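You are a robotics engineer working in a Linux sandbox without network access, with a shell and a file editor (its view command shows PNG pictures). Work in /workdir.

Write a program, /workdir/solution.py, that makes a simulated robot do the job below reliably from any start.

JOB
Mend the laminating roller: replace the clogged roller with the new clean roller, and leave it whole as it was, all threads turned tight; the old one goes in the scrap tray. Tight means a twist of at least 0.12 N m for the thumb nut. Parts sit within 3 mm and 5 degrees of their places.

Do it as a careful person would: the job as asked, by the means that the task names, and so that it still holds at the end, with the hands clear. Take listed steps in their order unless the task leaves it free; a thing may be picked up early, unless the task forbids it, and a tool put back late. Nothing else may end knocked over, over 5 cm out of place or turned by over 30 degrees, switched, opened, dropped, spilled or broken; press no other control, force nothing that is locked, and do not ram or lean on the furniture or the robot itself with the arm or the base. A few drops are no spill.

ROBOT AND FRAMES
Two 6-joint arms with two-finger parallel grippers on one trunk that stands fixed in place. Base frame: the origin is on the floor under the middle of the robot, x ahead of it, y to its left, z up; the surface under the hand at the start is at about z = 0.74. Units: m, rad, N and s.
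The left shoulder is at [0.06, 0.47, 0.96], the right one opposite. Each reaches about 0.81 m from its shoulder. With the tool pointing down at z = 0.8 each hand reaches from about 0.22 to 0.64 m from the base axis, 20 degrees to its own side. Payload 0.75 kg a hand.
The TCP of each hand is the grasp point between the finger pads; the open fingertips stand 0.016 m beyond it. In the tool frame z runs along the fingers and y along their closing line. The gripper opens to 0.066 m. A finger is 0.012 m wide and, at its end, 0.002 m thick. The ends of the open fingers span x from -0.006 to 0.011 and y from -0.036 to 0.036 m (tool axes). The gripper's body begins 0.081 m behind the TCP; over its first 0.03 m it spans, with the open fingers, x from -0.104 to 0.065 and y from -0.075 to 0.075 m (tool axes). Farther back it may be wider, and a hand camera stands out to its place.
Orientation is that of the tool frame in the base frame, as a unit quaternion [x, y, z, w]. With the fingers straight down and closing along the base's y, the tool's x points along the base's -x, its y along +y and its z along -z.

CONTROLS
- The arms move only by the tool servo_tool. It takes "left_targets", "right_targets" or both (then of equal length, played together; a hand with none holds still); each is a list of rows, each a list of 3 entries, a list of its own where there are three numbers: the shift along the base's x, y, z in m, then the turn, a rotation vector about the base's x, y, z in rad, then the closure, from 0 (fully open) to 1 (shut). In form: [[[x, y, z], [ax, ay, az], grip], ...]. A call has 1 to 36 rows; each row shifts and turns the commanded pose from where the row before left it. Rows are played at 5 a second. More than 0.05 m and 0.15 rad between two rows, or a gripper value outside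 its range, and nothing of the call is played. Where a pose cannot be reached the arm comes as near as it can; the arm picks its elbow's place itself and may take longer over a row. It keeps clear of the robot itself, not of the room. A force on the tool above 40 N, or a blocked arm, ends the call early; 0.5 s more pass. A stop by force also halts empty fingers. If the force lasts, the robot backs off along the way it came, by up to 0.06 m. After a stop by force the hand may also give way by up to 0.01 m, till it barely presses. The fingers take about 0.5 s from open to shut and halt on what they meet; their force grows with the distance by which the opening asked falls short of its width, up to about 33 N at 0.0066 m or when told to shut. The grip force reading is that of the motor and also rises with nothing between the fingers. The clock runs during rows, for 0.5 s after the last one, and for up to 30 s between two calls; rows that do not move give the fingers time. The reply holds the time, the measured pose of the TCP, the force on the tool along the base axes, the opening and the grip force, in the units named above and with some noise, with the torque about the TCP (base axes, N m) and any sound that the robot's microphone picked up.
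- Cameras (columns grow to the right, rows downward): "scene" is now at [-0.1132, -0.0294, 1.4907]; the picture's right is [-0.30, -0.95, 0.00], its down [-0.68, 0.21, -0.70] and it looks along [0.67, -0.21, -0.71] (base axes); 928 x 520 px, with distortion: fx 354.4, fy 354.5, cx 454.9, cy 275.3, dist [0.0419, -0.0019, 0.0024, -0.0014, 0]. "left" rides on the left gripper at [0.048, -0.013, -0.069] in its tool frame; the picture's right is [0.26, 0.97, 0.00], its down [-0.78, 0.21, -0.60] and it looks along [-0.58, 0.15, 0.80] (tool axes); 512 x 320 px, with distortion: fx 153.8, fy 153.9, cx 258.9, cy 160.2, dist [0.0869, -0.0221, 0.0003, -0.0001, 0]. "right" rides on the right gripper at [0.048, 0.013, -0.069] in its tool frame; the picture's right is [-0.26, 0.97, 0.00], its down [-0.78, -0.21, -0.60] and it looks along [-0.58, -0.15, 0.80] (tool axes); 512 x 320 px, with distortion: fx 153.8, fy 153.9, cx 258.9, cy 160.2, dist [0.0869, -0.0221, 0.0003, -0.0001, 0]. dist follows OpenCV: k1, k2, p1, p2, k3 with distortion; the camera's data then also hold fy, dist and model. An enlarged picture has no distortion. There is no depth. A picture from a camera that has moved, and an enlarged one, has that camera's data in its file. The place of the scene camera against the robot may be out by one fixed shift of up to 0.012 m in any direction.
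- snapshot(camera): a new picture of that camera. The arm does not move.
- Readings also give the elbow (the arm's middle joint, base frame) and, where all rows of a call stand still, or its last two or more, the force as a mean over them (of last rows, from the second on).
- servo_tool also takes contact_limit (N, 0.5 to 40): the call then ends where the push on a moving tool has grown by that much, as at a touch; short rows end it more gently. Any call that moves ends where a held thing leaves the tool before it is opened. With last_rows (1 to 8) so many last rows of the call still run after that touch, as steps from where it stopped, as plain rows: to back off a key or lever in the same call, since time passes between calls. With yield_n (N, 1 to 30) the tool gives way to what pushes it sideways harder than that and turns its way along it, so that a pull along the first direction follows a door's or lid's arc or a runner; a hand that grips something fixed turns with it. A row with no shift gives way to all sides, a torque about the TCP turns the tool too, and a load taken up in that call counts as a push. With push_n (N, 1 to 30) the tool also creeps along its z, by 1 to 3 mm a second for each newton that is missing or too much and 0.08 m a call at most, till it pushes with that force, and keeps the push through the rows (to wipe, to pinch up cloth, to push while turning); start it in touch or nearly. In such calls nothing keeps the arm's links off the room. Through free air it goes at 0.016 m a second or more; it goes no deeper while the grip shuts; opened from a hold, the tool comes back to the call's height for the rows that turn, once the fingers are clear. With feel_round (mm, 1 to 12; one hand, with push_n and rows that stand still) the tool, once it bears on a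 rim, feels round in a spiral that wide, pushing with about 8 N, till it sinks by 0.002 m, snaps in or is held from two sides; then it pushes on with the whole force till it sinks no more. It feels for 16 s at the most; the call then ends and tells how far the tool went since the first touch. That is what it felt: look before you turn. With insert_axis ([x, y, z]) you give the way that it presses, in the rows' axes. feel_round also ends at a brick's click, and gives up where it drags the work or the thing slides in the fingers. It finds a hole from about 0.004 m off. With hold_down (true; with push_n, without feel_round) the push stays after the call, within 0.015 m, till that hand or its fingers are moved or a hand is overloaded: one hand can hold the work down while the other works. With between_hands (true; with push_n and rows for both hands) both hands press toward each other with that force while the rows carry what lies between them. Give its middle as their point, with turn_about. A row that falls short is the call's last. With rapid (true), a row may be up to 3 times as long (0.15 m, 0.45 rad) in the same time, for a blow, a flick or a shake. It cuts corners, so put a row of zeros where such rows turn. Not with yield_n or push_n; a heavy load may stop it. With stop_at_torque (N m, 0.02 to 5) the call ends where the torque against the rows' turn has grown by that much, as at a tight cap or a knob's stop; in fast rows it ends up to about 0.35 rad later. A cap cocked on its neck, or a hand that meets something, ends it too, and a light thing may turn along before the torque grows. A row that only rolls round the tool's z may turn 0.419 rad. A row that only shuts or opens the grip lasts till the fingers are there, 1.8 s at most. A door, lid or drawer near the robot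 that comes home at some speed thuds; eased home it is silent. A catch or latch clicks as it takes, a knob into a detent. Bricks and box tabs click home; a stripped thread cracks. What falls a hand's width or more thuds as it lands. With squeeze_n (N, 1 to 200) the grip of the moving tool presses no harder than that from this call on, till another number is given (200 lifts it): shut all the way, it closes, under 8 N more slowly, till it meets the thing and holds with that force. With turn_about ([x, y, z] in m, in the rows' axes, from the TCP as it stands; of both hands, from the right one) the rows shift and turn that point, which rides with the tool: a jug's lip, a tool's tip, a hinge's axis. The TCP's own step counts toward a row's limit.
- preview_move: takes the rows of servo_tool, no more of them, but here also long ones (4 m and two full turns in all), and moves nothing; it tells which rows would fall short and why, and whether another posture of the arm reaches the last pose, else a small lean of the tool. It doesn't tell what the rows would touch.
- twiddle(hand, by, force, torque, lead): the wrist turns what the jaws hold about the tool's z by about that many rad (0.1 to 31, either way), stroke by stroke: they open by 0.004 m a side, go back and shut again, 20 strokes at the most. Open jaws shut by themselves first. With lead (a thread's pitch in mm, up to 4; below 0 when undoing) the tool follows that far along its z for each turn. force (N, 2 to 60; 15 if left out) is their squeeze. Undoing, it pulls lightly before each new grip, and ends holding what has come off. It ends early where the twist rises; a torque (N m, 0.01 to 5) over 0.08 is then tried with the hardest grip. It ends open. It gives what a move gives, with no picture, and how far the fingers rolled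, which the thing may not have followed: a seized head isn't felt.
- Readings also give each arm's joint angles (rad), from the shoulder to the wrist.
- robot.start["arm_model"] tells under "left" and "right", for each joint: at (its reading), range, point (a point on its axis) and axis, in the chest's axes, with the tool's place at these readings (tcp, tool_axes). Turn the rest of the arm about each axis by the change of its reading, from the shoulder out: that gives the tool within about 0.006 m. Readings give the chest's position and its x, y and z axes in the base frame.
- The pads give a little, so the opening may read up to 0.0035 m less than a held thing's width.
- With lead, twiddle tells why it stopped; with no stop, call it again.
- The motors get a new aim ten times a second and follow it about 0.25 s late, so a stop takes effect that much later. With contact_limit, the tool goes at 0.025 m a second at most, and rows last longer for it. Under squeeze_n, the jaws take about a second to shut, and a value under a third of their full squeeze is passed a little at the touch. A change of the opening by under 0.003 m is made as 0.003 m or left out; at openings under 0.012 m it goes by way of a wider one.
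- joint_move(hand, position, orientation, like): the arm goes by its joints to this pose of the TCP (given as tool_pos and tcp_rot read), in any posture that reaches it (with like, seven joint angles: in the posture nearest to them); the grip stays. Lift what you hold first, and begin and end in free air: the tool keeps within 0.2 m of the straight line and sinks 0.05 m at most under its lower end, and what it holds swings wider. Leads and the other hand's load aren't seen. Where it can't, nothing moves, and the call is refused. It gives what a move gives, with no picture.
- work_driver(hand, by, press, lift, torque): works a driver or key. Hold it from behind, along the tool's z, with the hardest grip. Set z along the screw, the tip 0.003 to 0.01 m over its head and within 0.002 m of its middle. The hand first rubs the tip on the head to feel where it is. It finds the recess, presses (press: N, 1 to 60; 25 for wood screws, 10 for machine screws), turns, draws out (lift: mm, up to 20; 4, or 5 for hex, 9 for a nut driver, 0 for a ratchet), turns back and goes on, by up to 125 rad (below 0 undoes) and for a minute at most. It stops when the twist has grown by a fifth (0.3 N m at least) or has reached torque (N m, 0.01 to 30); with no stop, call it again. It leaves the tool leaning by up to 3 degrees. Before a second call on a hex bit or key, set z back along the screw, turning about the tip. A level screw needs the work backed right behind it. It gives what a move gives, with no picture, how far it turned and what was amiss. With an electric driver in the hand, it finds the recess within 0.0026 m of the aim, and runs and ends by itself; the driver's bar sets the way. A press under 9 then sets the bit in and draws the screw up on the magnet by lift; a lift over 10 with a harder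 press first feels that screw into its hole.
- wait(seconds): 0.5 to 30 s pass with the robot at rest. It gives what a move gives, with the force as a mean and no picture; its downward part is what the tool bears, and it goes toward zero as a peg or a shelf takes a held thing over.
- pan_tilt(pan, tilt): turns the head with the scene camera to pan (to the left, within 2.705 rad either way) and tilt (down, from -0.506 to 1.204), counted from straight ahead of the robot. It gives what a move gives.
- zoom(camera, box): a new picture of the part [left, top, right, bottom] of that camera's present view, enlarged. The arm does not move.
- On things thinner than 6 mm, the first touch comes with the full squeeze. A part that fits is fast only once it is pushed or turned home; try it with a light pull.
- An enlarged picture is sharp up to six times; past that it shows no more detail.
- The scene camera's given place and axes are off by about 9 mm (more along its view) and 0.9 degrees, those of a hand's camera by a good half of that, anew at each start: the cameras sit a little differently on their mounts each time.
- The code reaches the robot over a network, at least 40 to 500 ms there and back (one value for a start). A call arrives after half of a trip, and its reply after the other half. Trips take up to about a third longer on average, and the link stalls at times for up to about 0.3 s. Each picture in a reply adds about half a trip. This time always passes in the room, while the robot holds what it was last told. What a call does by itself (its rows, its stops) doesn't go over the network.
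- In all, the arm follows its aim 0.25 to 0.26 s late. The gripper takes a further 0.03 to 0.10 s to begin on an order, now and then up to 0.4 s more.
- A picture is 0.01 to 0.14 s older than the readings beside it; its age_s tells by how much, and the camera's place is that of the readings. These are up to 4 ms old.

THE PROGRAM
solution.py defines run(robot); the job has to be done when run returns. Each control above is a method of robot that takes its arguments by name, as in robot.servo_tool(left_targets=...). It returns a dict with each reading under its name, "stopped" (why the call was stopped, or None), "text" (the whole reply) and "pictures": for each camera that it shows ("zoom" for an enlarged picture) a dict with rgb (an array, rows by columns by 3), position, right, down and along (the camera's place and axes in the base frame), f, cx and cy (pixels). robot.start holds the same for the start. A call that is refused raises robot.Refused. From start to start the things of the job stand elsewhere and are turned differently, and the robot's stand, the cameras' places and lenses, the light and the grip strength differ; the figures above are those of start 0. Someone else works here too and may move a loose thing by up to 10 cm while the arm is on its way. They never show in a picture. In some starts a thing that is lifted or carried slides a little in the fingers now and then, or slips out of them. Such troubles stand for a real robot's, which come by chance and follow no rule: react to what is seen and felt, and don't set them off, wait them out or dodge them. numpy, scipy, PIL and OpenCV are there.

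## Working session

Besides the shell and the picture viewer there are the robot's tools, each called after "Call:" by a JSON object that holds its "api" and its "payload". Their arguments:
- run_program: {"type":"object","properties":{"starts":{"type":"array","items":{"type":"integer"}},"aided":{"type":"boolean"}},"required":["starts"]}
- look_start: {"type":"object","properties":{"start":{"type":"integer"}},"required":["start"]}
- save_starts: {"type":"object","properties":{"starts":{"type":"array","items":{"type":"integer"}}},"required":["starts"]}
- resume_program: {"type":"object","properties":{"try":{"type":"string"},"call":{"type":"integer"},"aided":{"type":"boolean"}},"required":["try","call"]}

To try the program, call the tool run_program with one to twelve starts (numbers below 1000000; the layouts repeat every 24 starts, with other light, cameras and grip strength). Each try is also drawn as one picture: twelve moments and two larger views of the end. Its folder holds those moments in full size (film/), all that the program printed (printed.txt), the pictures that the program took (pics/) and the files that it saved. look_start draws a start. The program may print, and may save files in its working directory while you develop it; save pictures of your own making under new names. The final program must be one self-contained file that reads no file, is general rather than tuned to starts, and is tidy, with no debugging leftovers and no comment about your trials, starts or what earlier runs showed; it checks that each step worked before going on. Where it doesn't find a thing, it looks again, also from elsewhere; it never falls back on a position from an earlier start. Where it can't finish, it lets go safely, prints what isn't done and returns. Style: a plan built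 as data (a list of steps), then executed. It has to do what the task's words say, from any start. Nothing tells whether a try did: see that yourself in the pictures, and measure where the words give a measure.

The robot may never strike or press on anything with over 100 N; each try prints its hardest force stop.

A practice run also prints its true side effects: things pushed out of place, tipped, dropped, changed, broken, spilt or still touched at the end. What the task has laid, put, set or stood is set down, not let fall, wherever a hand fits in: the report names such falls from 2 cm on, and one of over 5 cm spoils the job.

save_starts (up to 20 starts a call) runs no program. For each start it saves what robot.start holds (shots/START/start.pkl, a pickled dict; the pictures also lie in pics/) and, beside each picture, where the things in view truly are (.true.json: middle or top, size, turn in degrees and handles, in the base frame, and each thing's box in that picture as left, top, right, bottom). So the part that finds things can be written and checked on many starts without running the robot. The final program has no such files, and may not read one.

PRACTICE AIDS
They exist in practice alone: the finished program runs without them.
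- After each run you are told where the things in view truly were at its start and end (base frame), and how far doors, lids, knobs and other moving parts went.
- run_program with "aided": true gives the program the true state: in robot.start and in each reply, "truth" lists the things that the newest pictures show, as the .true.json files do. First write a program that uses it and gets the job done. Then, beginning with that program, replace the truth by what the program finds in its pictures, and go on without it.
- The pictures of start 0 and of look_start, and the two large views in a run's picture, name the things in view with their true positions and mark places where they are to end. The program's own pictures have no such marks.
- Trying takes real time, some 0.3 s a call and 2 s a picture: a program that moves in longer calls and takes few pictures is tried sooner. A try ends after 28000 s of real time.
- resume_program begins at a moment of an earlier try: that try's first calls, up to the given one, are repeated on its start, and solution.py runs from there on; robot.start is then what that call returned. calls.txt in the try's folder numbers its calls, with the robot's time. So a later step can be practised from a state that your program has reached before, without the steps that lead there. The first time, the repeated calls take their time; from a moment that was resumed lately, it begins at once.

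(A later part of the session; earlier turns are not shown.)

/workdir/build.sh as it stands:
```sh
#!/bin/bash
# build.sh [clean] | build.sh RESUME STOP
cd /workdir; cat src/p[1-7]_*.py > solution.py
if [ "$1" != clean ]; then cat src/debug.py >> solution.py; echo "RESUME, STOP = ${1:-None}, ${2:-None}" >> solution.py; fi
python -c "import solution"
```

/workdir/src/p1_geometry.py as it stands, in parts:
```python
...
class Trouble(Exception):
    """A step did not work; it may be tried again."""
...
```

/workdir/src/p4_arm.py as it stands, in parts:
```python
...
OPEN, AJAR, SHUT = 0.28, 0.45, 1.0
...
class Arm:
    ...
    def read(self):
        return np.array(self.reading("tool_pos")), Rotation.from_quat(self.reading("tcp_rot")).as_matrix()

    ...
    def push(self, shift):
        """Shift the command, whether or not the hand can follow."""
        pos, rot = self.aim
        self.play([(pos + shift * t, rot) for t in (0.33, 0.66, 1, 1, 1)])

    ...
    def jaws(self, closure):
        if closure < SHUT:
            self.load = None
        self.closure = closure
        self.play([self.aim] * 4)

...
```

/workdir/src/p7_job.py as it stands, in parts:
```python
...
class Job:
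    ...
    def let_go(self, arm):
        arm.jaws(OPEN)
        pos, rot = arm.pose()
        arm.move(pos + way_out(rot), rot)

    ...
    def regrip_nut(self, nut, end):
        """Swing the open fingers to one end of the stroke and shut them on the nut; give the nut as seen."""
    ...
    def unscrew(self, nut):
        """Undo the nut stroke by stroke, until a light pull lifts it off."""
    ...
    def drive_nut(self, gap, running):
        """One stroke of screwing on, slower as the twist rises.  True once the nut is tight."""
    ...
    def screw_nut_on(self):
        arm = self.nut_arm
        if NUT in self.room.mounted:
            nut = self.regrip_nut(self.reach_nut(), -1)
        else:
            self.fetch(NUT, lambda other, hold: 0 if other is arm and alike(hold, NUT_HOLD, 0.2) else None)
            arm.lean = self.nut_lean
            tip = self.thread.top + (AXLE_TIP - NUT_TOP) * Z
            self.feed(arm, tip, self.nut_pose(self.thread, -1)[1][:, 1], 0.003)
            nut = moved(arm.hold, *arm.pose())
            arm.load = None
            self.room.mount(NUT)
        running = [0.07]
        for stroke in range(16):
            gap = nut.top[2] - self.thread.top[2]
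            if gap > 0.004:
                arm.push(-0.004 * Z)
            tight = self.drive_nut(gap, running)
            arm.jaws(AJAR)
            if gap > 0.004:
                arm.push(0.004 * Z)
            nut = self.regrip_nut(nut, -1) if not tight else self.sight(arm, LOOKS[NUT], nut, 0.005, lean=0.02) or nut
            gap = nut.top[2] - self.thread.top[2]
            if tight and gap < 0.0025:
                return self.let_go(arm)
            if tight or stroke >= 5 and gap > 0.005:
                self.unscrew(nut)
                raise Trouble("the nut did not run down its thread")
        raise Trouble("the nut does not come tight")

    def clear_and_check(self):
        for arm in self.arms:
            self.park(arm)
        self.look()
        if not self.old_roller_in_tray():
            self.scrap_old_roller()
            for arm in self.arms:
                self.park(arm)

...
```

```bash
cd /workdir; ls runs/025_start1 | head -100 | tr '\n' ' '; wc runs/025_start1/log.txt; grep -n -v -E '^[0-9]+ ' runs/025_start1/log.txt | cut -c1-200 | head -150
```

```text
calls.txt film film.png fit001.pkl fit002.pkl fit003.pkl fit004.pkl fit005.pkl fit006.pkl fit007.pkl fit008.pkl fit009.pkl fit010.pkl fit011.pkl fit012.pkl fit013.pkl fit014.pkl fit015.pkl fit016.pkl fit017.pkl fit018.pkl fit019.pkl fit020.pkl fit021.pkl fit022.pkl fit023.pkl fit024.pkl fit025.pkl fit026.pkl fit027.pkl fit028.pkl fit029.pkl fit030.pkl fit031.pkl fit032.pkl fit033.pkl fit034.pkl fit035.pkl fit036.pkl fit037.pkl fit038.pkl fit039.pkl fit040.pkl fit041.pkl fit042.pkl fit043.pkl fit044.pkl fit045.pkl log.txt look01.pkl look02.pkl look03.pkl look04.pkl look05.pkl look06.pkl look07.pkl look08.pkl look09.pkl look10.pkl look11.pkl look12.pkl look13.pkl pics printed.txt solution.py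 step0.pkl step1.pkl step2.pkl step3.pkl step4.pkl step5.pkl step6.pkl step7.pkl   540  7844 42355 runs/025_start1/log.txt
1:#### step 0 look over the bench call 0
8:  look 1 axle [414.  -33.5] tray [341.7  85.7] stand [504.8  85.8] {'clean': [536.0, 7.0, 778.0]}
9:#### step 1 measure the nut on the axle call 9
12:  calib right 0.93 [ 43.2  13.2 -72.5]
13:> sight
14:  fit 1 ('brass', 'resin') off [ -6.8 -13.8  -3.2] top [ -4.8 -12.6  48.8] axis [ -1.3   2.4 -57.2] foot [ -3.1 -15.7 123.8] agree 0.94
15:  < sight [428.  -34.9 862.8] lean [ 2.4 -1.2  0. ]
17:> sight
18:  fit 2 ('brass', 'resin') off [ 0.9  0.  -0.5] top [ 2.5  1.1 34.2] axis [  1.5   0.1 -57.3] foot [  0.6   1.  109.2] agree 0.90
19:  < sight [429.8 -34.4 863.4] lean [ 1.4 -2.3  0. ]
21:> sight
22:  fit 3 ('brass', 'resin') off [-0.  -0.   0.1] top [ 1.4 -3.1 11.5] axis [  0.    0.4 -57.3] foot [ 1.3 -3.5 86.5] agree 0.84
23:  < sight [429.8 -34.4 863.3] lean [ 1.2 -2.5  0. ]
24:#### step 2 unscrew the thumb nut and lay it aside call 19
26:> sight
27:  fit 4 ('brass',) off [-0.3 -0.1  3.4] top [ 1.1 -3.  12.2] axis [  1.1   0.4 -57.3] foot [ 0.8 -3.1 26.2] agree 0.70
28:  < sight [429.5 -34.5 862.9] lean [ 1.2 -2.5  0. ]
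32:> sight
33:  fit 5 ('brass',) off [-0.2 -0.6  1. ] top [-1.8  0.9  5.8] axis [ -0.1   0.3 -57.3] foot [-1.7  0.8 19.8] agree 0.71
34:  < sight [428.9 -34.5 861.9] lean [ 1.2 -2.5  0. ]
43:> sight
44:  fit 6 ('brass',) off [ 0.8  0.3 -2. ] top [1.3 0.9 2.1] axis [ -0.8   0.5 -57.3] foot [ 1.5  0.8 16.1] agree 0.80
45:  < sight [429.3 -33.8 863.9] lean [ 1.2 -2.5  0. ]
55:> sight
56:  fit 7 ('brass',) off [ 0.2 -0.3 -0.9] top [1.  0.5 2.4] axis [  0.    0.7 -57.3] foot [ 1.   0.4 16.4] agree 0.85
57:  < sight [429.1 -33.6 864.8] lean [ 1.2 -2.5  0. ]
68:> sight
69:  fit 8 ('brass',) off [-0.8 -0.3 -0.5] top [-0.  -0.6  5.5] axis [ -0.3   0.3 -57.3] foot [ 0.  -0.6 19.5] agree 0.68
70:  < sight [428.7 -34.4 865.3] lean [ 1.2 -2.5  0. ]
78:> sight
79:  fit 9 ('brass',) off [-0.7 -0.3  1.1] top [1.  0.7 2.7] axis [ -1.5  -0.5 -57.3] foot [ 1.3  0.9 16.7] agree 0.88
80:  < sight [428.3 -35.1 864.2] lean [ 1.2 -2.5  0. ]
91:> sight
92:  fit 10 ('brass',) off [ 1.   0.2 -2.2] top [ 1.5  3.3 -1.8] axis [ -0.9  -1.4 -57.3] foot [ 1.8  3.6 12.2] agree 0.88
93:  < sight [428.7 -34.1 866.3] lean [ 1.2 -2.5  0. ]
104:> sight
105:  fit 11 ('brass',) off [ 0.   0.2 -1.4] top [0.  0.3 0.8] axis [ -0.4  -0.3 -57.3] foot [ 0.2  0.4 14.8] agree 0.81
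106:  < sight [428.9 -34.1 867.8] lean [ 1.2 -2.5  0. ]
114:> sight
115:  fit 12 ('brass',) off [ 0.1 -0.2 -0.5] top [1.7 1.6 1.8] axis [ -1.   -1.  -57.3] foot [ 1.9  1.8 15.8] agree 0.88
116:  < sight [428.8 -34.  868.3] lean [ 1.2 -2.5  0. ]
124:  fit 13 ('brass',) off [-2.2 -0.3  0.9] top [-1.2 -0.3  4.9] axis [ -0.7  -0.7 -57.3] foot [-1.  -0.2 18.8] agree 0.94
125:  look 2 axle [429.8 -34.4] tray [358.3  84.6] stand [520.   84.2] {'clean?': [552.0, 6.0, 778.0]}
129:  look 3 axle [429.8 -34.4] tray [353.7  85. ] stand [520.   85.1] {'clean?': [552.0, 6.0, 778.0]}
130:  fit 14 ('brass',) off [-0.   0.  -0.1] top [-1.2 -0.3  4.7] axis [ -1.   -0.9 -57.3] foot [-0.9 -0.1 18.7] agree 0.95
132:  look 4 axle [429.8 -34.4] tray [360.1  83.1] stand [520.   85.1] {'clean?': [552.0, 6.0, 778.0]}
133:  fit 15 ('brass',) off [ 0.1  0.  -0.1] top [-1.1 -0.3  4.6] axis [ -1.   -1.  -57.3] foot [-0.9 -0.1 18.6] agree 0.97
137:  look 5 axle [429.8 -34.4] tray [359.2  83.8] stand [520.   84.2] {'clean': [547.0, 6.0, 778.0]}
138:  fit 16 ('brass',) off [-0.  0.  0.] top [-1.1 -0.3  4.7] axis [ -1.2  -0.6 -57.3] foot [-0.9 -0.2 18.7] agree 0.97
142:  look 6 axle [429.8 -34.4] tray [356.5  84.4] stand [520.   85.1] {'clean?': [547.0, 6.0, 778.0]}
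143:  fit 17 ('brass',) off [ 0. -0. -0.] top [-1.1 -0.3  4.7] axis [ -1.1  -0.8 -57.3] foot [-0.9 -0.1 18.7] agree 0.97
145:> lower
153:  < lower above -2.2
156:#### step 3 pull the clogged roller off the axle call 130
157:  look 7 axle [429.8 -34.4] tray [355.6  85.2] stand [520.   85.1] {'clean?': [547.0, 6.0, 778.0], 'thumb?': [330.0, -70.0, 747.0]}
158:> grip
166:  calib left 0.91 [ 44.6 -13.3 -66.3]
167:> sight
168:  fit 18 ('resin',) off [13.   5.9  0.9] top [21.6  5.7 43. ] axis [-27.3  -4.6 -50.1] foot [ 57.4  11.7 108.6] agree 0.95
169:  < sight [426.2 -25.4 838.1] lean [-4.8 -1.9  0. ]
171:> sight
172:  fit 19 ('resin',) off [-0.5  1.5  0.3] top [-3.9  2.1  6.2] axis [-25.1   0.  -51.5] foot [29.   2.1 73.6] agree 0.93
173:  < sight [427.8 -25.1 838.1] lean [-4.7 -2.2  0. ]
175:> sight
176:  fit 20 ('resin',) off [-0.5  0.6  0.4] top [-13.9  -0.4 -19.4] axis [-24.9   0.1 -51.6] foot [18.6 -0.5 48.2] agree 0.98
177:  < sight [428.4 -25.2 838. ] lean [-4.4 -2.8  0. ]
180:  < grip left clogged roller tilt 0.45 score 2.00 q [-54.5  48.3  65.1   5.   43.6  -0.2] offset [ 0.  0. -7.]
181:  fit 21 ('resin',) off [-0.1  0.1  1.6] top [-11.2   0.1 -23.4] axis [-25.2   0.3 -51.5] foot [21.8 -0.2 44. ] agree 0.87
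185:  fit 22 ('resin',) off [-0.  -0.   0.1] top [-11.2   0.1 -23.4] axis [-25.2   0.3 -51.5] foot [21.8 -0.3 44. ] agree 0.87
187:#### step 4 set the clogged roller down in the scrap tray call 158
191:  look 8 axle [429.8 -34.4] tray [355.6  85.2] stand [520.   85.1] {'clean': [547.0, 6.0, 778.0], 'thumb': [335.0, -70.0, 747.0]}
192:  fit 23 ('resin',) off [0.3 0.1 0. ] top [-11.    0.2 -23.3] axis [-25.2   0.4 -51.5] foot [22.  -0.3 44. ] agree 0.99
195:> lower
200:  < lower above 6.3
203:  look 9 axle [429.8 -34.4] tray [355.6  85.2] stand [520.   85.1] {'clean': [547.0, 6.0, 778.0], 'thumb': [333.0, -69.0, 747.0], 'clogg?': [356.0, 85.0, 782.0]}
204:#### step 5 slide the clean roller on the axle call 172
205:  look 10 axle [429.8 -34.4] tray [355.6  85.2] stand [520.   85.1] {'clean': [547.0, 6.0, 778.0], 'thumb': [333.0, -69.0, 747.0], 'clogg?': [356.0, 85.0, 782.0]}
206:> grip
211:> sight
212:  fit 24 ('steel',) off [-0.7 -1.9 -2.2] top [ 1.8  0.3 35. ] axis [-24.3  -0.1 -51.9] foot [ 33.7   0.5 102.9] agree 0.87
213:  < sight [543.6  14.7 810.1] lean [-4.4 -2.2  0. ]
215:> sight
216:  fit 25 ('steel',) off [0.3 0.7 0.4] top [-4.9  1.2  8.2] axis [-23.4   0.2 -52.3] foot [25.8  1.  76.6] agree 0.92
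217:  < sight [544.   15.3 809.4] lean [-4.2 -0.8  0. ]
219:> sight
220:  fit 26 ('steel',) off [-0.5  0.5  1. ] top [-11.   -1.6 -19.4] axis [-26.1   0.3 -51. ] foot [23.2 -1.9 47.4] agree 0.89
221:  < sight [544.5  15.2 808.7] lean [-4.3 -2.2  0. ]
227:  < grip left clean roller tilt 0.45 score 1.50 q [-42.6  63.8  40.3  -2.6  52.4  15.7] offset [-1.4  9.3 -6.3]
229:  fit 27 ('steel',) off [-1.4 -0.1  1.9] top [-12.4  -0.1 -23.1] axis [-25.2  -0.5 -51.4] foot [20.6  0.5 44.2] agree 0.78
233:  fit 28 ('steel',) off [ 0.3 -0.1 -0.3] top [-12.1  -0.2 -23.4] axis [-25.7  -0.1 -51.2] foot [21.6  0.  43.6] agree 0.88
237:> feel_down
247:  < feel_down aim [428.5 -25.2 899.1] touch None end [ -0.6  -0.1 -10.9]
248:  fit 29 ('steel',) off [-0.1  0.   0. ] top [-12.2  -0.2 -23.4] axis [-25.8  -0.2 -51.2] foot [21.6  0.1 43.6] agree 0.80
249:##   fed clean roller hops 1 foot-tip [  0.5  -0.6 -10.9]
254:> lower
261:  < lower above -0.5
265:> sight
266:  fit 30 ('steel',) off [ 1.5 -1.  -2.3] top [ 3.1 -3.6 38.1] axis [-23.3  -0.1 -52.4] foot [ 33.6  -3.4 106.6] agree 0.97
267:  < sight [426.5 -24.1 839.9] lean [-4.4 -2.9  0. ]
268:#### step 6 screw the thumb nut on and tighten it call 224
269:  look 11 axle [429.8 -34.4] tray [359.2  84.6] stand [520.   85.1] {'thumb': [334.0, -69.0, 747.0], 'clogg': [355.0, 81.0, 778.0]}
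270:> grip
278:> sight
279:  fit 31 ('brass',) off None top None axis None foot None agree 0.00
280:## TROUBLE in screw_nut_on call 233 : the thumb nut is not where it was
287:  look 12 axle [429.8 -34.4] tray [358.3  84.6] stand [520.   84.2] {'clogg': [355.0, 81.0, 778.0], 'thumb': [299.0, -13.0, 747.0]}
288:> grip
292:> sight
293:  fit 32 ('brass',) off [ 2.   0.9 -0.2] top [ 4.1  1.5 52. ] axis [  1.8  -1.2 -57.3] foot [ 3.6  1.8 66. ] agree 0.85
294:  < sight [297.4 -14.4 757.5] lean [ 1.2 -2.5  0. ]
296:> sight
297:  fit 33 ('brass',) off [1.1 0.6 0.1] top [ 1.7  1.3 30.8] axis [  2.4  -1.  -57.2] foot [ 1.1  1.5 44.8] agree 0.85
298:  < sight [296.5 -15.2 757.3] lean [ 1.2 -2.5  0. ]
300:> sight
301:  fit 34 ('brass',) off [-0.7  0.6  0.4] top [0.4 0.8 8.7] axis [  2.8  -0.3 -57.2] foot [-0.2  0.8 22.7] agree 0.81
302:  < sight [296.2 -14.3 756.9] lean [ 1.2 -2.5  0. ]
308:  < grip right thumb nut tilt 0.00 score 1.44 q [63.1 48.1 73.1 -1.4 60.8 -3.6] offset [0.  0.  2.9]
310:  fit 35 ('brass',) off [-0.5  0.2 -0.1] top [0.5 0.2 3.9] axis [  0.2   1.2 -57.3] foot [ 0.4 -0.1 17.9] agree 0.92
314:  fit 36 ('brass',) off [ 0.1 -0.  -0.1] top [0.5 0.2 3.8] axis [  0.    1.  -57.3] foot [ 0.5 -0.1 17.8] agree 0.82
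320:> feel_down
326:  < feel_down aim [429.2 -34.4 878.1] touch None end [-0.2  0.1 -4.2]
327:  fit 37 ('brass',) off [-0.2  0.1  0.5] top [0.3 0.3 4.3] axis [  1.4   2.2 -57.2] foot [ 0.  -0.3 18.3] agree 0.85
328:##   fed thumb nut hops 1 foot-tip [-0.7  0.1 -4.7]
338:> sight
339:  fit 38 ('brass',) off [-2.  -0.5  3.8] top [-2.1 -0.4  9.3] axis [  0.    1.  -57.3] foot [-2.2 -0.7 23.3] agree 0.81
340:  < sight [427.5 -34.7 865.7] lean [ 1.2 -2.5  0. ]
366:> sight
367:  fit 39 ('brass',) off [ 0.  -0.3  0.9] top [ 0.1 -1.8  2.6] axis [ -1.4   0.4 -57.3] foot [ 0.5 -1.8 16.6] agree 0.86
368:  < sight [427.4 -34.4 864.8] lean [ 1.2 -2.5  0. ]
396:> sight
397:  fit 40 ('brass',) off [-0.2  0.2  1.2] top [ 0.3 -1.2  6.6] axis [ -0.5   0.2 -57.3] foot [ 0.5 -1.3 20.6] agree 0.77
398:  < sight [427.2 -34.7 863.6] lean [ 1.2 -2.5  0. ]
424:> sight
425:  fit 41 ('brass',) off [-0.1 -0.   0.8] top [ 0.1 -1.2  6.5] axis [ -0.7   0.  -57.3] foot [ 0.3 -1.2 20.5] agree 0.83
426:  < sight [427.2 -34.7 862.8] lean [ 1.2 -2.5  0. ]
453:> sight
454:  fit 42 ('brass',) off [-0.   0.1  0.7] top [ 0.6 -1.   5.5] axis [ -1.   -0.1 -57.3] foot [ 0.8 -1.  19.5] agree 0.82
455:  < sight [427.2 -34.7 862.2] lean [ 1.2 -2.5  0. ]
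482:> sight
483:  fit 43 ('brass',) off [-0.   0.   0.9] top [ 1.9 -0.4  3.2] axis [ -1.3  -0.1 -57.3] foot [ 2.2 -0.4 17.2] agree 0.82
484:  < sight [427.2 -34.8 861.3] lean [ 1.2 -2.5  0. ]
509:> sight
510:  fit 44 ('brass',) off [ 0.1 -0.2  0.8] top [ 1.8 -0.4  2.8] axis [ -1.4  -0.1 -57.3] foot [ 2.1 -0.4 16.8] agree 0.86
511:  < sight [427.2 -34.6 860.6] lean [ 1.2 -2.5  0. ]
529:> sight
530:  fit 45 ('brass',) off [ 1.  -1.2 -2.6] top [ 1.2 -2.   2. ] axis [  0.4   0.9 -57.3] foot [ 1.1 -2.2 16. ] agree 0.84
531:  < sight [428.6 -35.4 863.1] lean [ 1.2 -2.5  0. ]
534:#### step 7 clear the hands and check the work call 459
539:  look 13 axle [429.8 -34.4] tray [358.3  84.6] stand [520.   84.2] {'clogg': [355.0, 81.0, 778.0]}
540:## DONE calls 464 sim 660 real 758
```

```bash
cd /workdir; sed -n '268,290p;326,400p;505,540p' runs/025_start1/log.txt | cut -c1-160
```

```text
#### step 6 screw the thumb nut on and tighten it call 224
  look 11 axle [429.8 -34.4] tray [359.2  84.6] stand [520.   85.1] {'thumb': [334.0, -69.0, 747.0], 'clogg': [355.0, 81.0, 778.0]}
> grip
226 369 l travel/move [420.7 -11.7 929.7] F [-0.3, 0.0, -1.1] Mz -0.05 w 0.0471  
227 376 l travel/move [ 328.5  471.2 1122. ] F [-1.4, 1.0, -2.1] Mz -0.08 w 0.0471  
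228 378 l travel/move [ 330.   468.7 1121.8] F [-0.6, 0.0, -1.4] Mz -0.01 w 0.0471  
229 379 l park/park [ 332.2  470.  1114.9] F [4.1, -0.7, 3.4] Mz 0.07 w 0.0471  
230 380 r grip/jaws [ 329.7 -470.1 1115.5] F [-0.5, -0.3, 0.0] Mz -0.02 w 0.0474  
231 386 r travel/move [335.8 -73.2 925.2] F [-0.9, -2.5, -1.3] Mz 0.02 w 0.0474  
232 389 r travel/move [336.1 -65.3 811.3] F [2.7, 3.6, -0.3] Mz -0.03 w 0.0474  
> sight
  fit 31 ('brass',) off None top None axis None foot None agree 0.00
## TROUBLE in screw_nut_on call 233 : the thumb nut is not where it was
234 391 r let_go/jaws [336.1 -65.4 811.2] F [2.9, 3.6, 0.0] Mz -0.03 w 0.0474  
235 393 r let_go/move [334.8 -67.4 860.8] F [-0.9, -0.5, -0.7] Mz 0.0 w 0.0474  
236 395 r travel/move [335.2 -68.7 930.2] F [-1.0, -1.3, -1.4] Mz 0.03 w 0.0474  
237 401 r travel/move [ 329.1 -469.8 1122.4] F [0.2, -0.4, -1.0] Mz -0.01 w 0.0474  
238 402 r travel/move [ 331.7 -469.1 1120.1] F [2.4, -0.6, 0.9] Mz 0.02 w 0.0474  
239 403 r park/park [ 331.8 -469.9 1114.7] F [2.4, 0.2, 2.1] Mz -0.06 w 0.0474  
  look 12 axle [429.8 -34.4] tray [358.3  84.6] stand [520.   84.2] {'clogg': [355.0, 81.0, 778.0], 'thumb': [299.0, -13.0, 747.0]}
> grip
241 406 r grip/jaws [ 331.5 -469.8 1114.3] F [3.6, 1.0, 1.6] Mz -0.05 w 0.0474  
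242 412 r travel/move [297.6 -13.2 923.9] F [-0.4, 0.3, -1.3] Mz -0.07 w 0.0474  
  < feel_down aim [429.2 -34.4 878.1] touch None end [-0.2  0.1 -4.2]
  fit 37 ('brass',) off [-0.2  0.1  0.5] top [0.3 0.3 4.3] axis [  1.4   2.2 -57.2] foot [ 0.  -0.3 18.3] agree 0.85
##   fed thumb nut hops 1 foot-tip [-0.7  0.1 -4.7]
271 456 r screw_nut_on/push [428.7 -34.7 872.5] F [4.9, 5.8, 4.7] Mz 0.07 w 0.0229  
272 457 r drive_nut/roll [428.8 -34.5 872.4] F [-2.6, -2.3, -3.2] Mz 0.06 w 0.0229  
273 459 r drive_nut/roll [428.7 -34.5 872.1] F [1.1, 1.3, 3.3] Mz 0.08 w 0.0229  
274 460 r drive_nut/roll [428.8 -34.3 871.8] F [-3.3, -2.4, -1.9] Mz 0.06 w 0.0229  
275 462 r drive_nut/roll [428.6 -34.5 871.4] F [5.4, 5.8, 5.4] Mz 0.06 w 0.0229  
276 463 r screw_nut_on/jaws [428.6 -34.7 871.5] F [-1.9, -3.2, 0.5] Mz -0.01 w 0.0357  
277 465 r screw_nut_on/push [428.  -35.4 873.5] F [-4.3, -4.5, -2.1] Mz 0.02 w 0.0357  
278 466 r regrip_nut/jaws [428.1 -35.3 873.7] F [-4.3, -4.8, -0.9] Mz 0.03 w 0.0357  
279 470 r regrip_nut/roll [429.5 -34.3 875. ] F [3.4, 2.4, 0.3] Mz -0.03 w 0.0357  
> sight
  fit 38 ('brass',) off [-2.  -0.5  3.8] top [-2.1 -0.4  9.3] axis [  0.    1.  -57.3] foot [-2.2 -0.7 23.3] agree 0.81
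  < sight [427.5 -34.7 865.7] lean [ 1.2 -2.5  0. ]
281 471 r regrip_nut/settle [427.2 -34.8 870.6] F [2.6, 1.5, 0.9] Mz 0.03 w 0.0357  
282 473 r regrip_nut/jaws [427.4 -35.  870.5] F [2.0, 3.0, 1.0] Mz 0.06 w 0.0229  
283 474 r drive_nut/roll [427.3 -34.6 870.5] F [-0.6, 0.6, -0.9] Mz 0.03 w 0.0229  
284 475 r drive_nut/roll [427.3 -34.3 870.4] F [4.1, 4.9, 3.6] Mz 0.04 w 0.0229  
285 475 r drive_nut/roll [427.5 -34.  870.5] F [1.2, 1.8, 1.0] Mz 0.06 w 0.0229  
286 476 r drive_nut/roll [427.6 -33.8 870.5] F [2.6, 0.6, -0.1] Mz 0.03 w 0.0229  
287 477 r drive_nut/roll [428.  -33.4 870.6] F [-2.0, -3.4, 0.0] Mz 0.11 w 0.0229  
288 478 r drive_nut/roll [428.2 -33.4 870.4] F [5.6, 7.2, 3.2] Mz 0.05 w 0.0229  
289 479 r drive_nut/roll [428.7 -33.1 870.5] F [-2.9, -3.5, 0.6] Mz 0.06 w 0.0229  
290 480 r drive_nut/roll [429.1 -33.2 870.4] F [-1.5, -3.3, -0.2] Mz 0.07 w 0.0229  
291 480 r drive_nut/roll [429.4 -33.2 870.3] F [2.0, 1.8, 0.2] Mz 0.02 w 0.0229  
292 481 r drive_nut/roll [429.7 -33.4 870.3] F [0.4, -0.4, -0.5] Mz 0.07 w 0.0229  
293 482 r drive_nut/roll [429.8 -34.  870.3] F [1.5, 1.0, -0.2] Mz 0.07 w 0.0229  
294 483 r drive_nut/roll [429.9 -34.4 870.3] F [4.2, 4.1, 1.7] Mz 0.06 w 0.0229  
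295 484 r drive_nut/roll [430.1 -34.6 870.3] F [-0.2, -0.3, 0.9] Mz 0.07 w 0.0229  
296 485 r drive_nut/roll [430.  -35.1 870.2] F [5.2, 4.0, 3.5] Mz 0.08 w 0.0229  
297 486 r drive_nut/roll [429.7 -35.1 870.1] F [-0.9, -1.5, 1.0] Mz 0.05 w 0.0229  
298 486 r drive_nut/roll [429.5 -35.4 870.1] F [1.7, 0.8, 0.0] Mz 0.07 w 0.0229  
299 487 r drive_nut/roll [429.4 -35.6 870. ] F [5.3, 4.6, 4.2] Mz 0.07 w 0.0229  
300 488 r drive_nut/roll [429.2 -35.9 870.3] F [-1.9, -1.9, 0.0] Mz 0.04 w 0.0229  
301 489 r drive_nut/roll [428.9 -36.  870.3] F [-3.6, -4.9, 0.0] Mz 0.05 w 0.0229  
302 490 r drive_nut/roll [428.5 -36.  870. ] F [3.2, 4.8, 2.0] Mz 0.05 w 0.0229  
303 491 r screw_nut_on/jaws [428.3 -36.1 870. ] F [1.4, 0.9, 0.2] Mz 0.01 w 0.0357  
304 493 r regrip_nut/jaws [428.  -36.5 870.1] F [-2.7, -3.9, -1.1] Mz 0.03 w 0.0357  
305 496 r regrip_nut/roll [427.8 -36.1 867.5] F [1.7, 0.7, 0.5] Mz -0.01 w 0.0357  
> sight
  fit 39 ('brass',) off [ 0.  -0.3  0.9] top [ 0.1 -1.8  2.6] axis [ -1.4   0.4 -57.3] foot [ 0.5 -1.8 16.6] agree 0.86
  < sight [427.4 -34.4 864.8] lean [ 1.2 -2.5  0. ]
307 498 r regrip_nut/settle [425.2 -34.1 871.9] F [-2.8, -4.0, -0.7] Mz 0.05 w 0.0357  
308 499 r regrip_nut/settle [426.9 -34.7 862.3] F [4.8, 6.7, -0.1] Mz 0.02 w 0.0357  
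309 500 r regrip_nut/settle [426.2 -34.6 868.3] F [3.5, 4.6, 0.0] Mz 0.02 w 0.0357  
310 502 r regrip_nut/jaws [426.7 -35.2 868.5] F [4.4, 5.3, 1.4] Mz 0.09 w 0.0226  
311 503 r drive_nut/roll [426.5 -34.5 868.6] F [1.5, 2.9, 0.1] Mz 0.1 w 0.0226  
312 503 r drive_nut/roll [426.5 -34.  868.5] F [5.1, 5.8, -0.4] Mz 0.07 w 0.0226  
313 504 r drive_nut/roll [426.5 -33.8 868.4] F [1.9, 1.4, -0.6] Mz 0.09 w 0.0226  
314 505 r drive_nut/roll [426.8 -33.4 868.3] F [5.2, 7.1, -0.1] Mz 0.08 w 0.0226  
315 506 r drive_nut/roll [427.5 -33.2 868. ] F [6.9, 8.0, 0.2] Mz 0.06 w 0.0226  
316 507 r drive_nut/roll [427.9 -33.  868. ] F [8.2, 10.6, 0.5] Mz 0.07 w 0.0226  
317 508 r drive_nut/roll [428.3 -32.7 868.1] F [9.2, 9.0, 0.4] Mz 0.09 w 0.0226  
318 509 r drive_nut/roll [428.9 -32.8 868. ] F [7.2, 7.7, 1.2] Mz 0.07 w 0.0226  
319 509 r drive_nut/roll [429.1 -33.6 868.1] F [7.2, 7.6, -0.6] Mz 0.05 w 0.0226  
320 510 r drive_nut/roll [429.4 -33.9 868. ] F [6.8, 8.3, 0.3] Mz 0.06 w 0.0223  
321 511 r drive_nut/roll [429.6 -34.2 868. ] F [11.4, 12.5, 0.2] Mz 0.07 w 0.0223  
322 512 r drive_nut/roll [429.7 -34.4 868.1] F [2.7, 1.7, -0.5] Mz 0.05 w 0.0223  
323 513 r drive_nut/roll [429.7 -34.7 868.1] F [2.7, 3.4, -0.4] Mz 0.1 w 0.0223  
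324 513 r drive_nut/roll [429.9 -34.7 868.1] F [-0.4, -3.2, -3.1] Mz 0.1 w 0.0223  
325 514 r drive_nut/roll [429.7 -34.9 868.2] F [-1.6, -3.4, -4.2] Mz 0.06 w 0.0223  
326 515 r drive_nut/roll [429.6 -35.2 868. ] F [1.8, 0.7, -0.2] Mz 0.07 w 0.0223  
327 516 r drive_nut/roll [429.4 -35.7 868.2] F [-0.7, -3.3, -3.1] Mz 0.07 w 0.0223  
328 517 r drive_nut/roll [429.1 -36.  868.1] F [1.2, 1.7, -2.4] Mz 0.03 w 0.0223  
329 517 r drive_nut/roll [428.8 -35.6 868.1] F [-0.9, -1.0, -1.2] Mz 0.06 w 0.0223  
330 518 r drive_nut/roll [428.6 -35.5 868. ] F [-0.7, -0.3, 0.3] Mz 0.06 w 0.0223  
331 520 r screw_nut_on/jaws [426.9 -37.2 868.1] F [0.1, 0.2, -1.0] Mz 0.02 w 0.0363  
332 521 r regrip_nut/jaws [426.9 -37.1 868.3] F [0.1, 0.2, -1.4] Mz 0.02 w 0.0363  
333 524 r regrip_nut/roll [427.3 -35.9 870.2] F [3.8, 4.7, 0.5] Mz -0.05 w 0.0363  
> sight
  fit 40 ('brass',) off [-0.2  0.2  1.2] top [ 0.3 -1.2  6.6] axis [ -0.5   0.2 -57.3] foot [ 0.5 -1.3 20.6] agree 0.77
  < sight [427.2 -34.7 863.6] lean [ 1.2 -2.5  0. ]
335 526 r regrip_nut/settle [426.3 -35.9 868.5] F [0.6, 1.4, -1.0] Mz 0.08 w 0.0363  
336 528 r regrip_nut/jaws [425.9 -35.3 868.4] F [-2.8, -3.6, 0.4] Mz 0.04 w 0.0223  
435 623 r drive_nut/roll [428.8 -37.3 864.6] F [0.0, -0.9, 1.0] Mz 0.06 w 0.0223  
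436 624 r screw_nut_on/jaws [427.9 -35.8 864.6] F [3.5, 4.0, -0.8] Mz 0.04 w 0.0363  
437 626 r regrip_nut/jaws [427.8 -35.7 864.8] F [3.6, 3.9, -1.1] Mz 0.04 w 0.0363  
438 629 r regrip_nut/roll [425.7 -35.5 863.4] F [2.2, 3.7, -2.4] Mz -0.05 w 0.0363  
> sight
  fit 44 ('brass',) off [ 0.1 -0.2  0.8] top [ 1.8 -0.4  2.8] axis [ -1.4  -0.1 -57.3] foot [ 2.1 -0.4 16.8] agree 0.86
  < sight [427.2 -34.6 860.6] lean [ 1.2 -2.5  0. ]
440 631 r regrip_nut/settle [425.8 -35.2 865.9] F [1.3, 0.3, -1.3] Mz 0.05 w 0.0363  
441 632 r regrip_nut/jaws [425.9 -35.4 866. ] F [2.5, 1.3, 0.6] Mz 0.03 w 0.0229  
442 633 r drive_nut/roll [425.8 -34.7 865.9] F [2.8, 2.7, -0.6] Mz 0.04 w 0.0229  
443 634 r drive_nut/roll [425.9 -34.1 865.8] F [-4.2, -5.7, -1.0] Mz 0.07 w 0.0229  
444 635 r drive_nut/roll [426.1 -33.4 865.6] F [2.2, 3.6, -0.2] Mz 0.06 w 0.0229  
445 636 r drive_nut/roll [426.4 -32.9 865.5] F [5.6, 7.1, 0.2] Mz 0.07 w 0.0229  
446 636 r drive_nut/roll [427.  -32.  865.3] F [5.6, 5.9, 0.9] Mz 0.18 w 0.0229  
447 637 r drive_nut/roll [427.1 -31.9 865.4] F [0.2, 0.0, -2.5] Mz 0.18 w 0.0229  
448 638 r drive_nut/roll [427.2 -31.9 865.5] F [1.6, 1.0, -3.9] Mz 0.23 w 0.0229  
449 639 r drive_nut/roll [427.3 -31.8 865.5] F [2.1, 2.7, -2.1] Mz 0.23 w 0.0229  
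450 640 r drive_nut/roll [427.7 -32.4 865.6] F [2.4, 2.7, -0.2] Mz 0.21 w 0.0229  
451 641 r drive_nut/roll [427.8 -32.4 865.6] F [5.3, 5.1, -0.4] Mz 0.22 w 0.0226  
452 641 r drive_nut/roll [427.9 -32.4 865.5] F [8.2, 9.1, 0.5] Mz 0.14 w 0.0226  
453 642 r drive_nut/roll [428.2 -32.8 865.7] F [0.6, -1.3, -2.9] Mz 0.2 w 0.0223  
454 643 r drive_nut/roll [428.2 -33.  865.8] F [8.4, 8.8, -0.1] Mz 0.27 w 0.0223  
455 644 r drive_nut/roll [428.3 -33.1 865.8] F [9.0, 8.9, 0.0] Mz 0.28 w 0.0223  
456 645 r screw_nut_on/jaws [426.4 -34.5 865.1] F [2.0, 2.8, -0.3] Mz 0.04 w 0.0363  
> sight
  fit 45 ('brass',) off [ 1.  -1.2 -2.6] top [ 1.2 -2.   2. ] axis [  0.4   0.9 -57.3] foot [ 1.1 -2.2 16. ] agree 0.84
  < sight [428.6 -35.4 863.1] lean [ 1.2 -2.5  0. ]
458 647 r let_go/jaws [426.5 -34.2 865.3] F [4.8, 7.1, -0.5] Mz 0.01 w 0.0474  
459 649 r let_go/move [425.8 -32.6 912.5] F [5.3, 6.0, 0.8] Mz 0.03 w 0.0474  
#### step 7 clear the hands and check the work call 459
460 651 r travel/move [426.6 -31.5 934.3] F [5.4, 6.5, 1.4] Mz 0.05 w 0.0474  
461 658 r travel/move [ 324.3 -472.3 1126.7] F [-2.0, -0.2, -1.4] Mz 0.04 w 0.0474  
462 659 r travel/move [ 332.9 -467.7 1116.4] F [-0.7, 0.1, -1.4] Mz -0.01 w 0.0474  
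463 660 r park/park [ 332.1 -469.4 1115.2] F [3.7, 0.6, 2.5] Mz -0.04 w 0.0474  
  look 13 axle [429.8 -34.4] tray [358.3  84.6] stand [520.   84.2] {'clogg': [355.0, 81.0, 778.0]}
## DONE calls 464 sim 660 real 758
```

View /workdir/runs/025_start1/film.png

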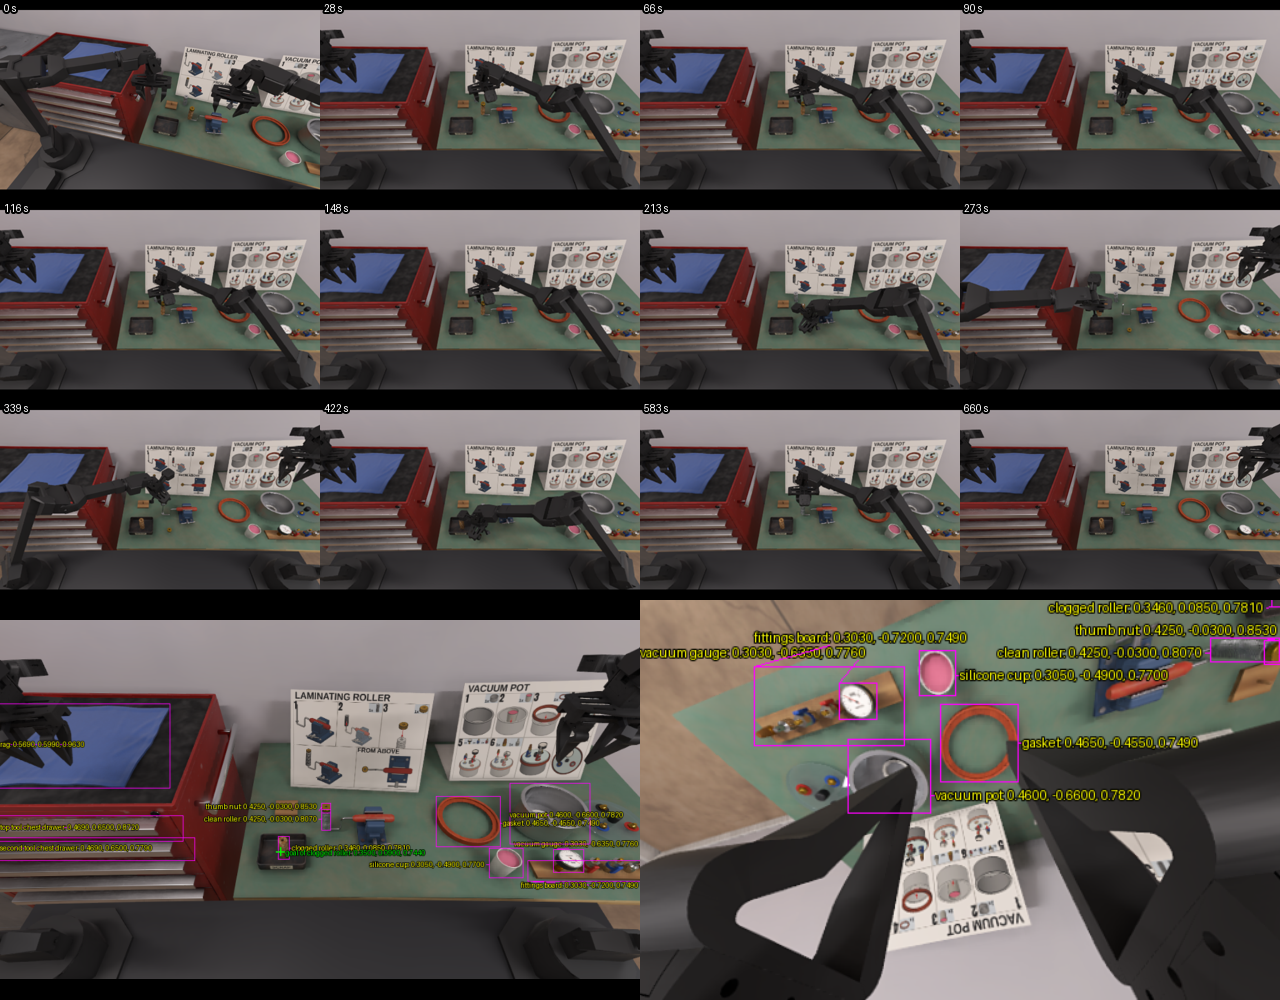

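```bash
cd /workdir; python - <<'EOF'
import re
p='src/p7_job.py'; s=open(p).read()
old=s[s.index("        running = [0.07]\n"):s.index("    def clear_and_check")]
new='''        running, was_tight = [0.07], False
        for stroke in range(18):
            gap = nut.top[2] - self.thread.top[2]
            press = 0.004 * Z * (gap > 0.004)
            if press.any():
                arm.push(-press)
            tight = self.drive_nut(0 if was_tight else gap, running)
            if tight and was_tight:
                break
            arm.jaws(AJAR)
            if press.any():
                arm.push(press)
            nut, was_tight = self.regrip_nut(nut, -1), tight
            if stroke >= 6 and nut.top[2] - self.thread.top[2] > 0.006:
                break
        else:
            raise Trouble("the nut does not come tight")
        if nut.top[2] - self.thread.top[2] > 0.0035:
            self.unscrew(nut)
            raise Trouble("the nut did not run down its thread")
        self.let_go(arm)

'''
s=s.replace(old,new); open(p,'w').write(s)
EOF
./build.sh None None
```

```text
(no output)
```

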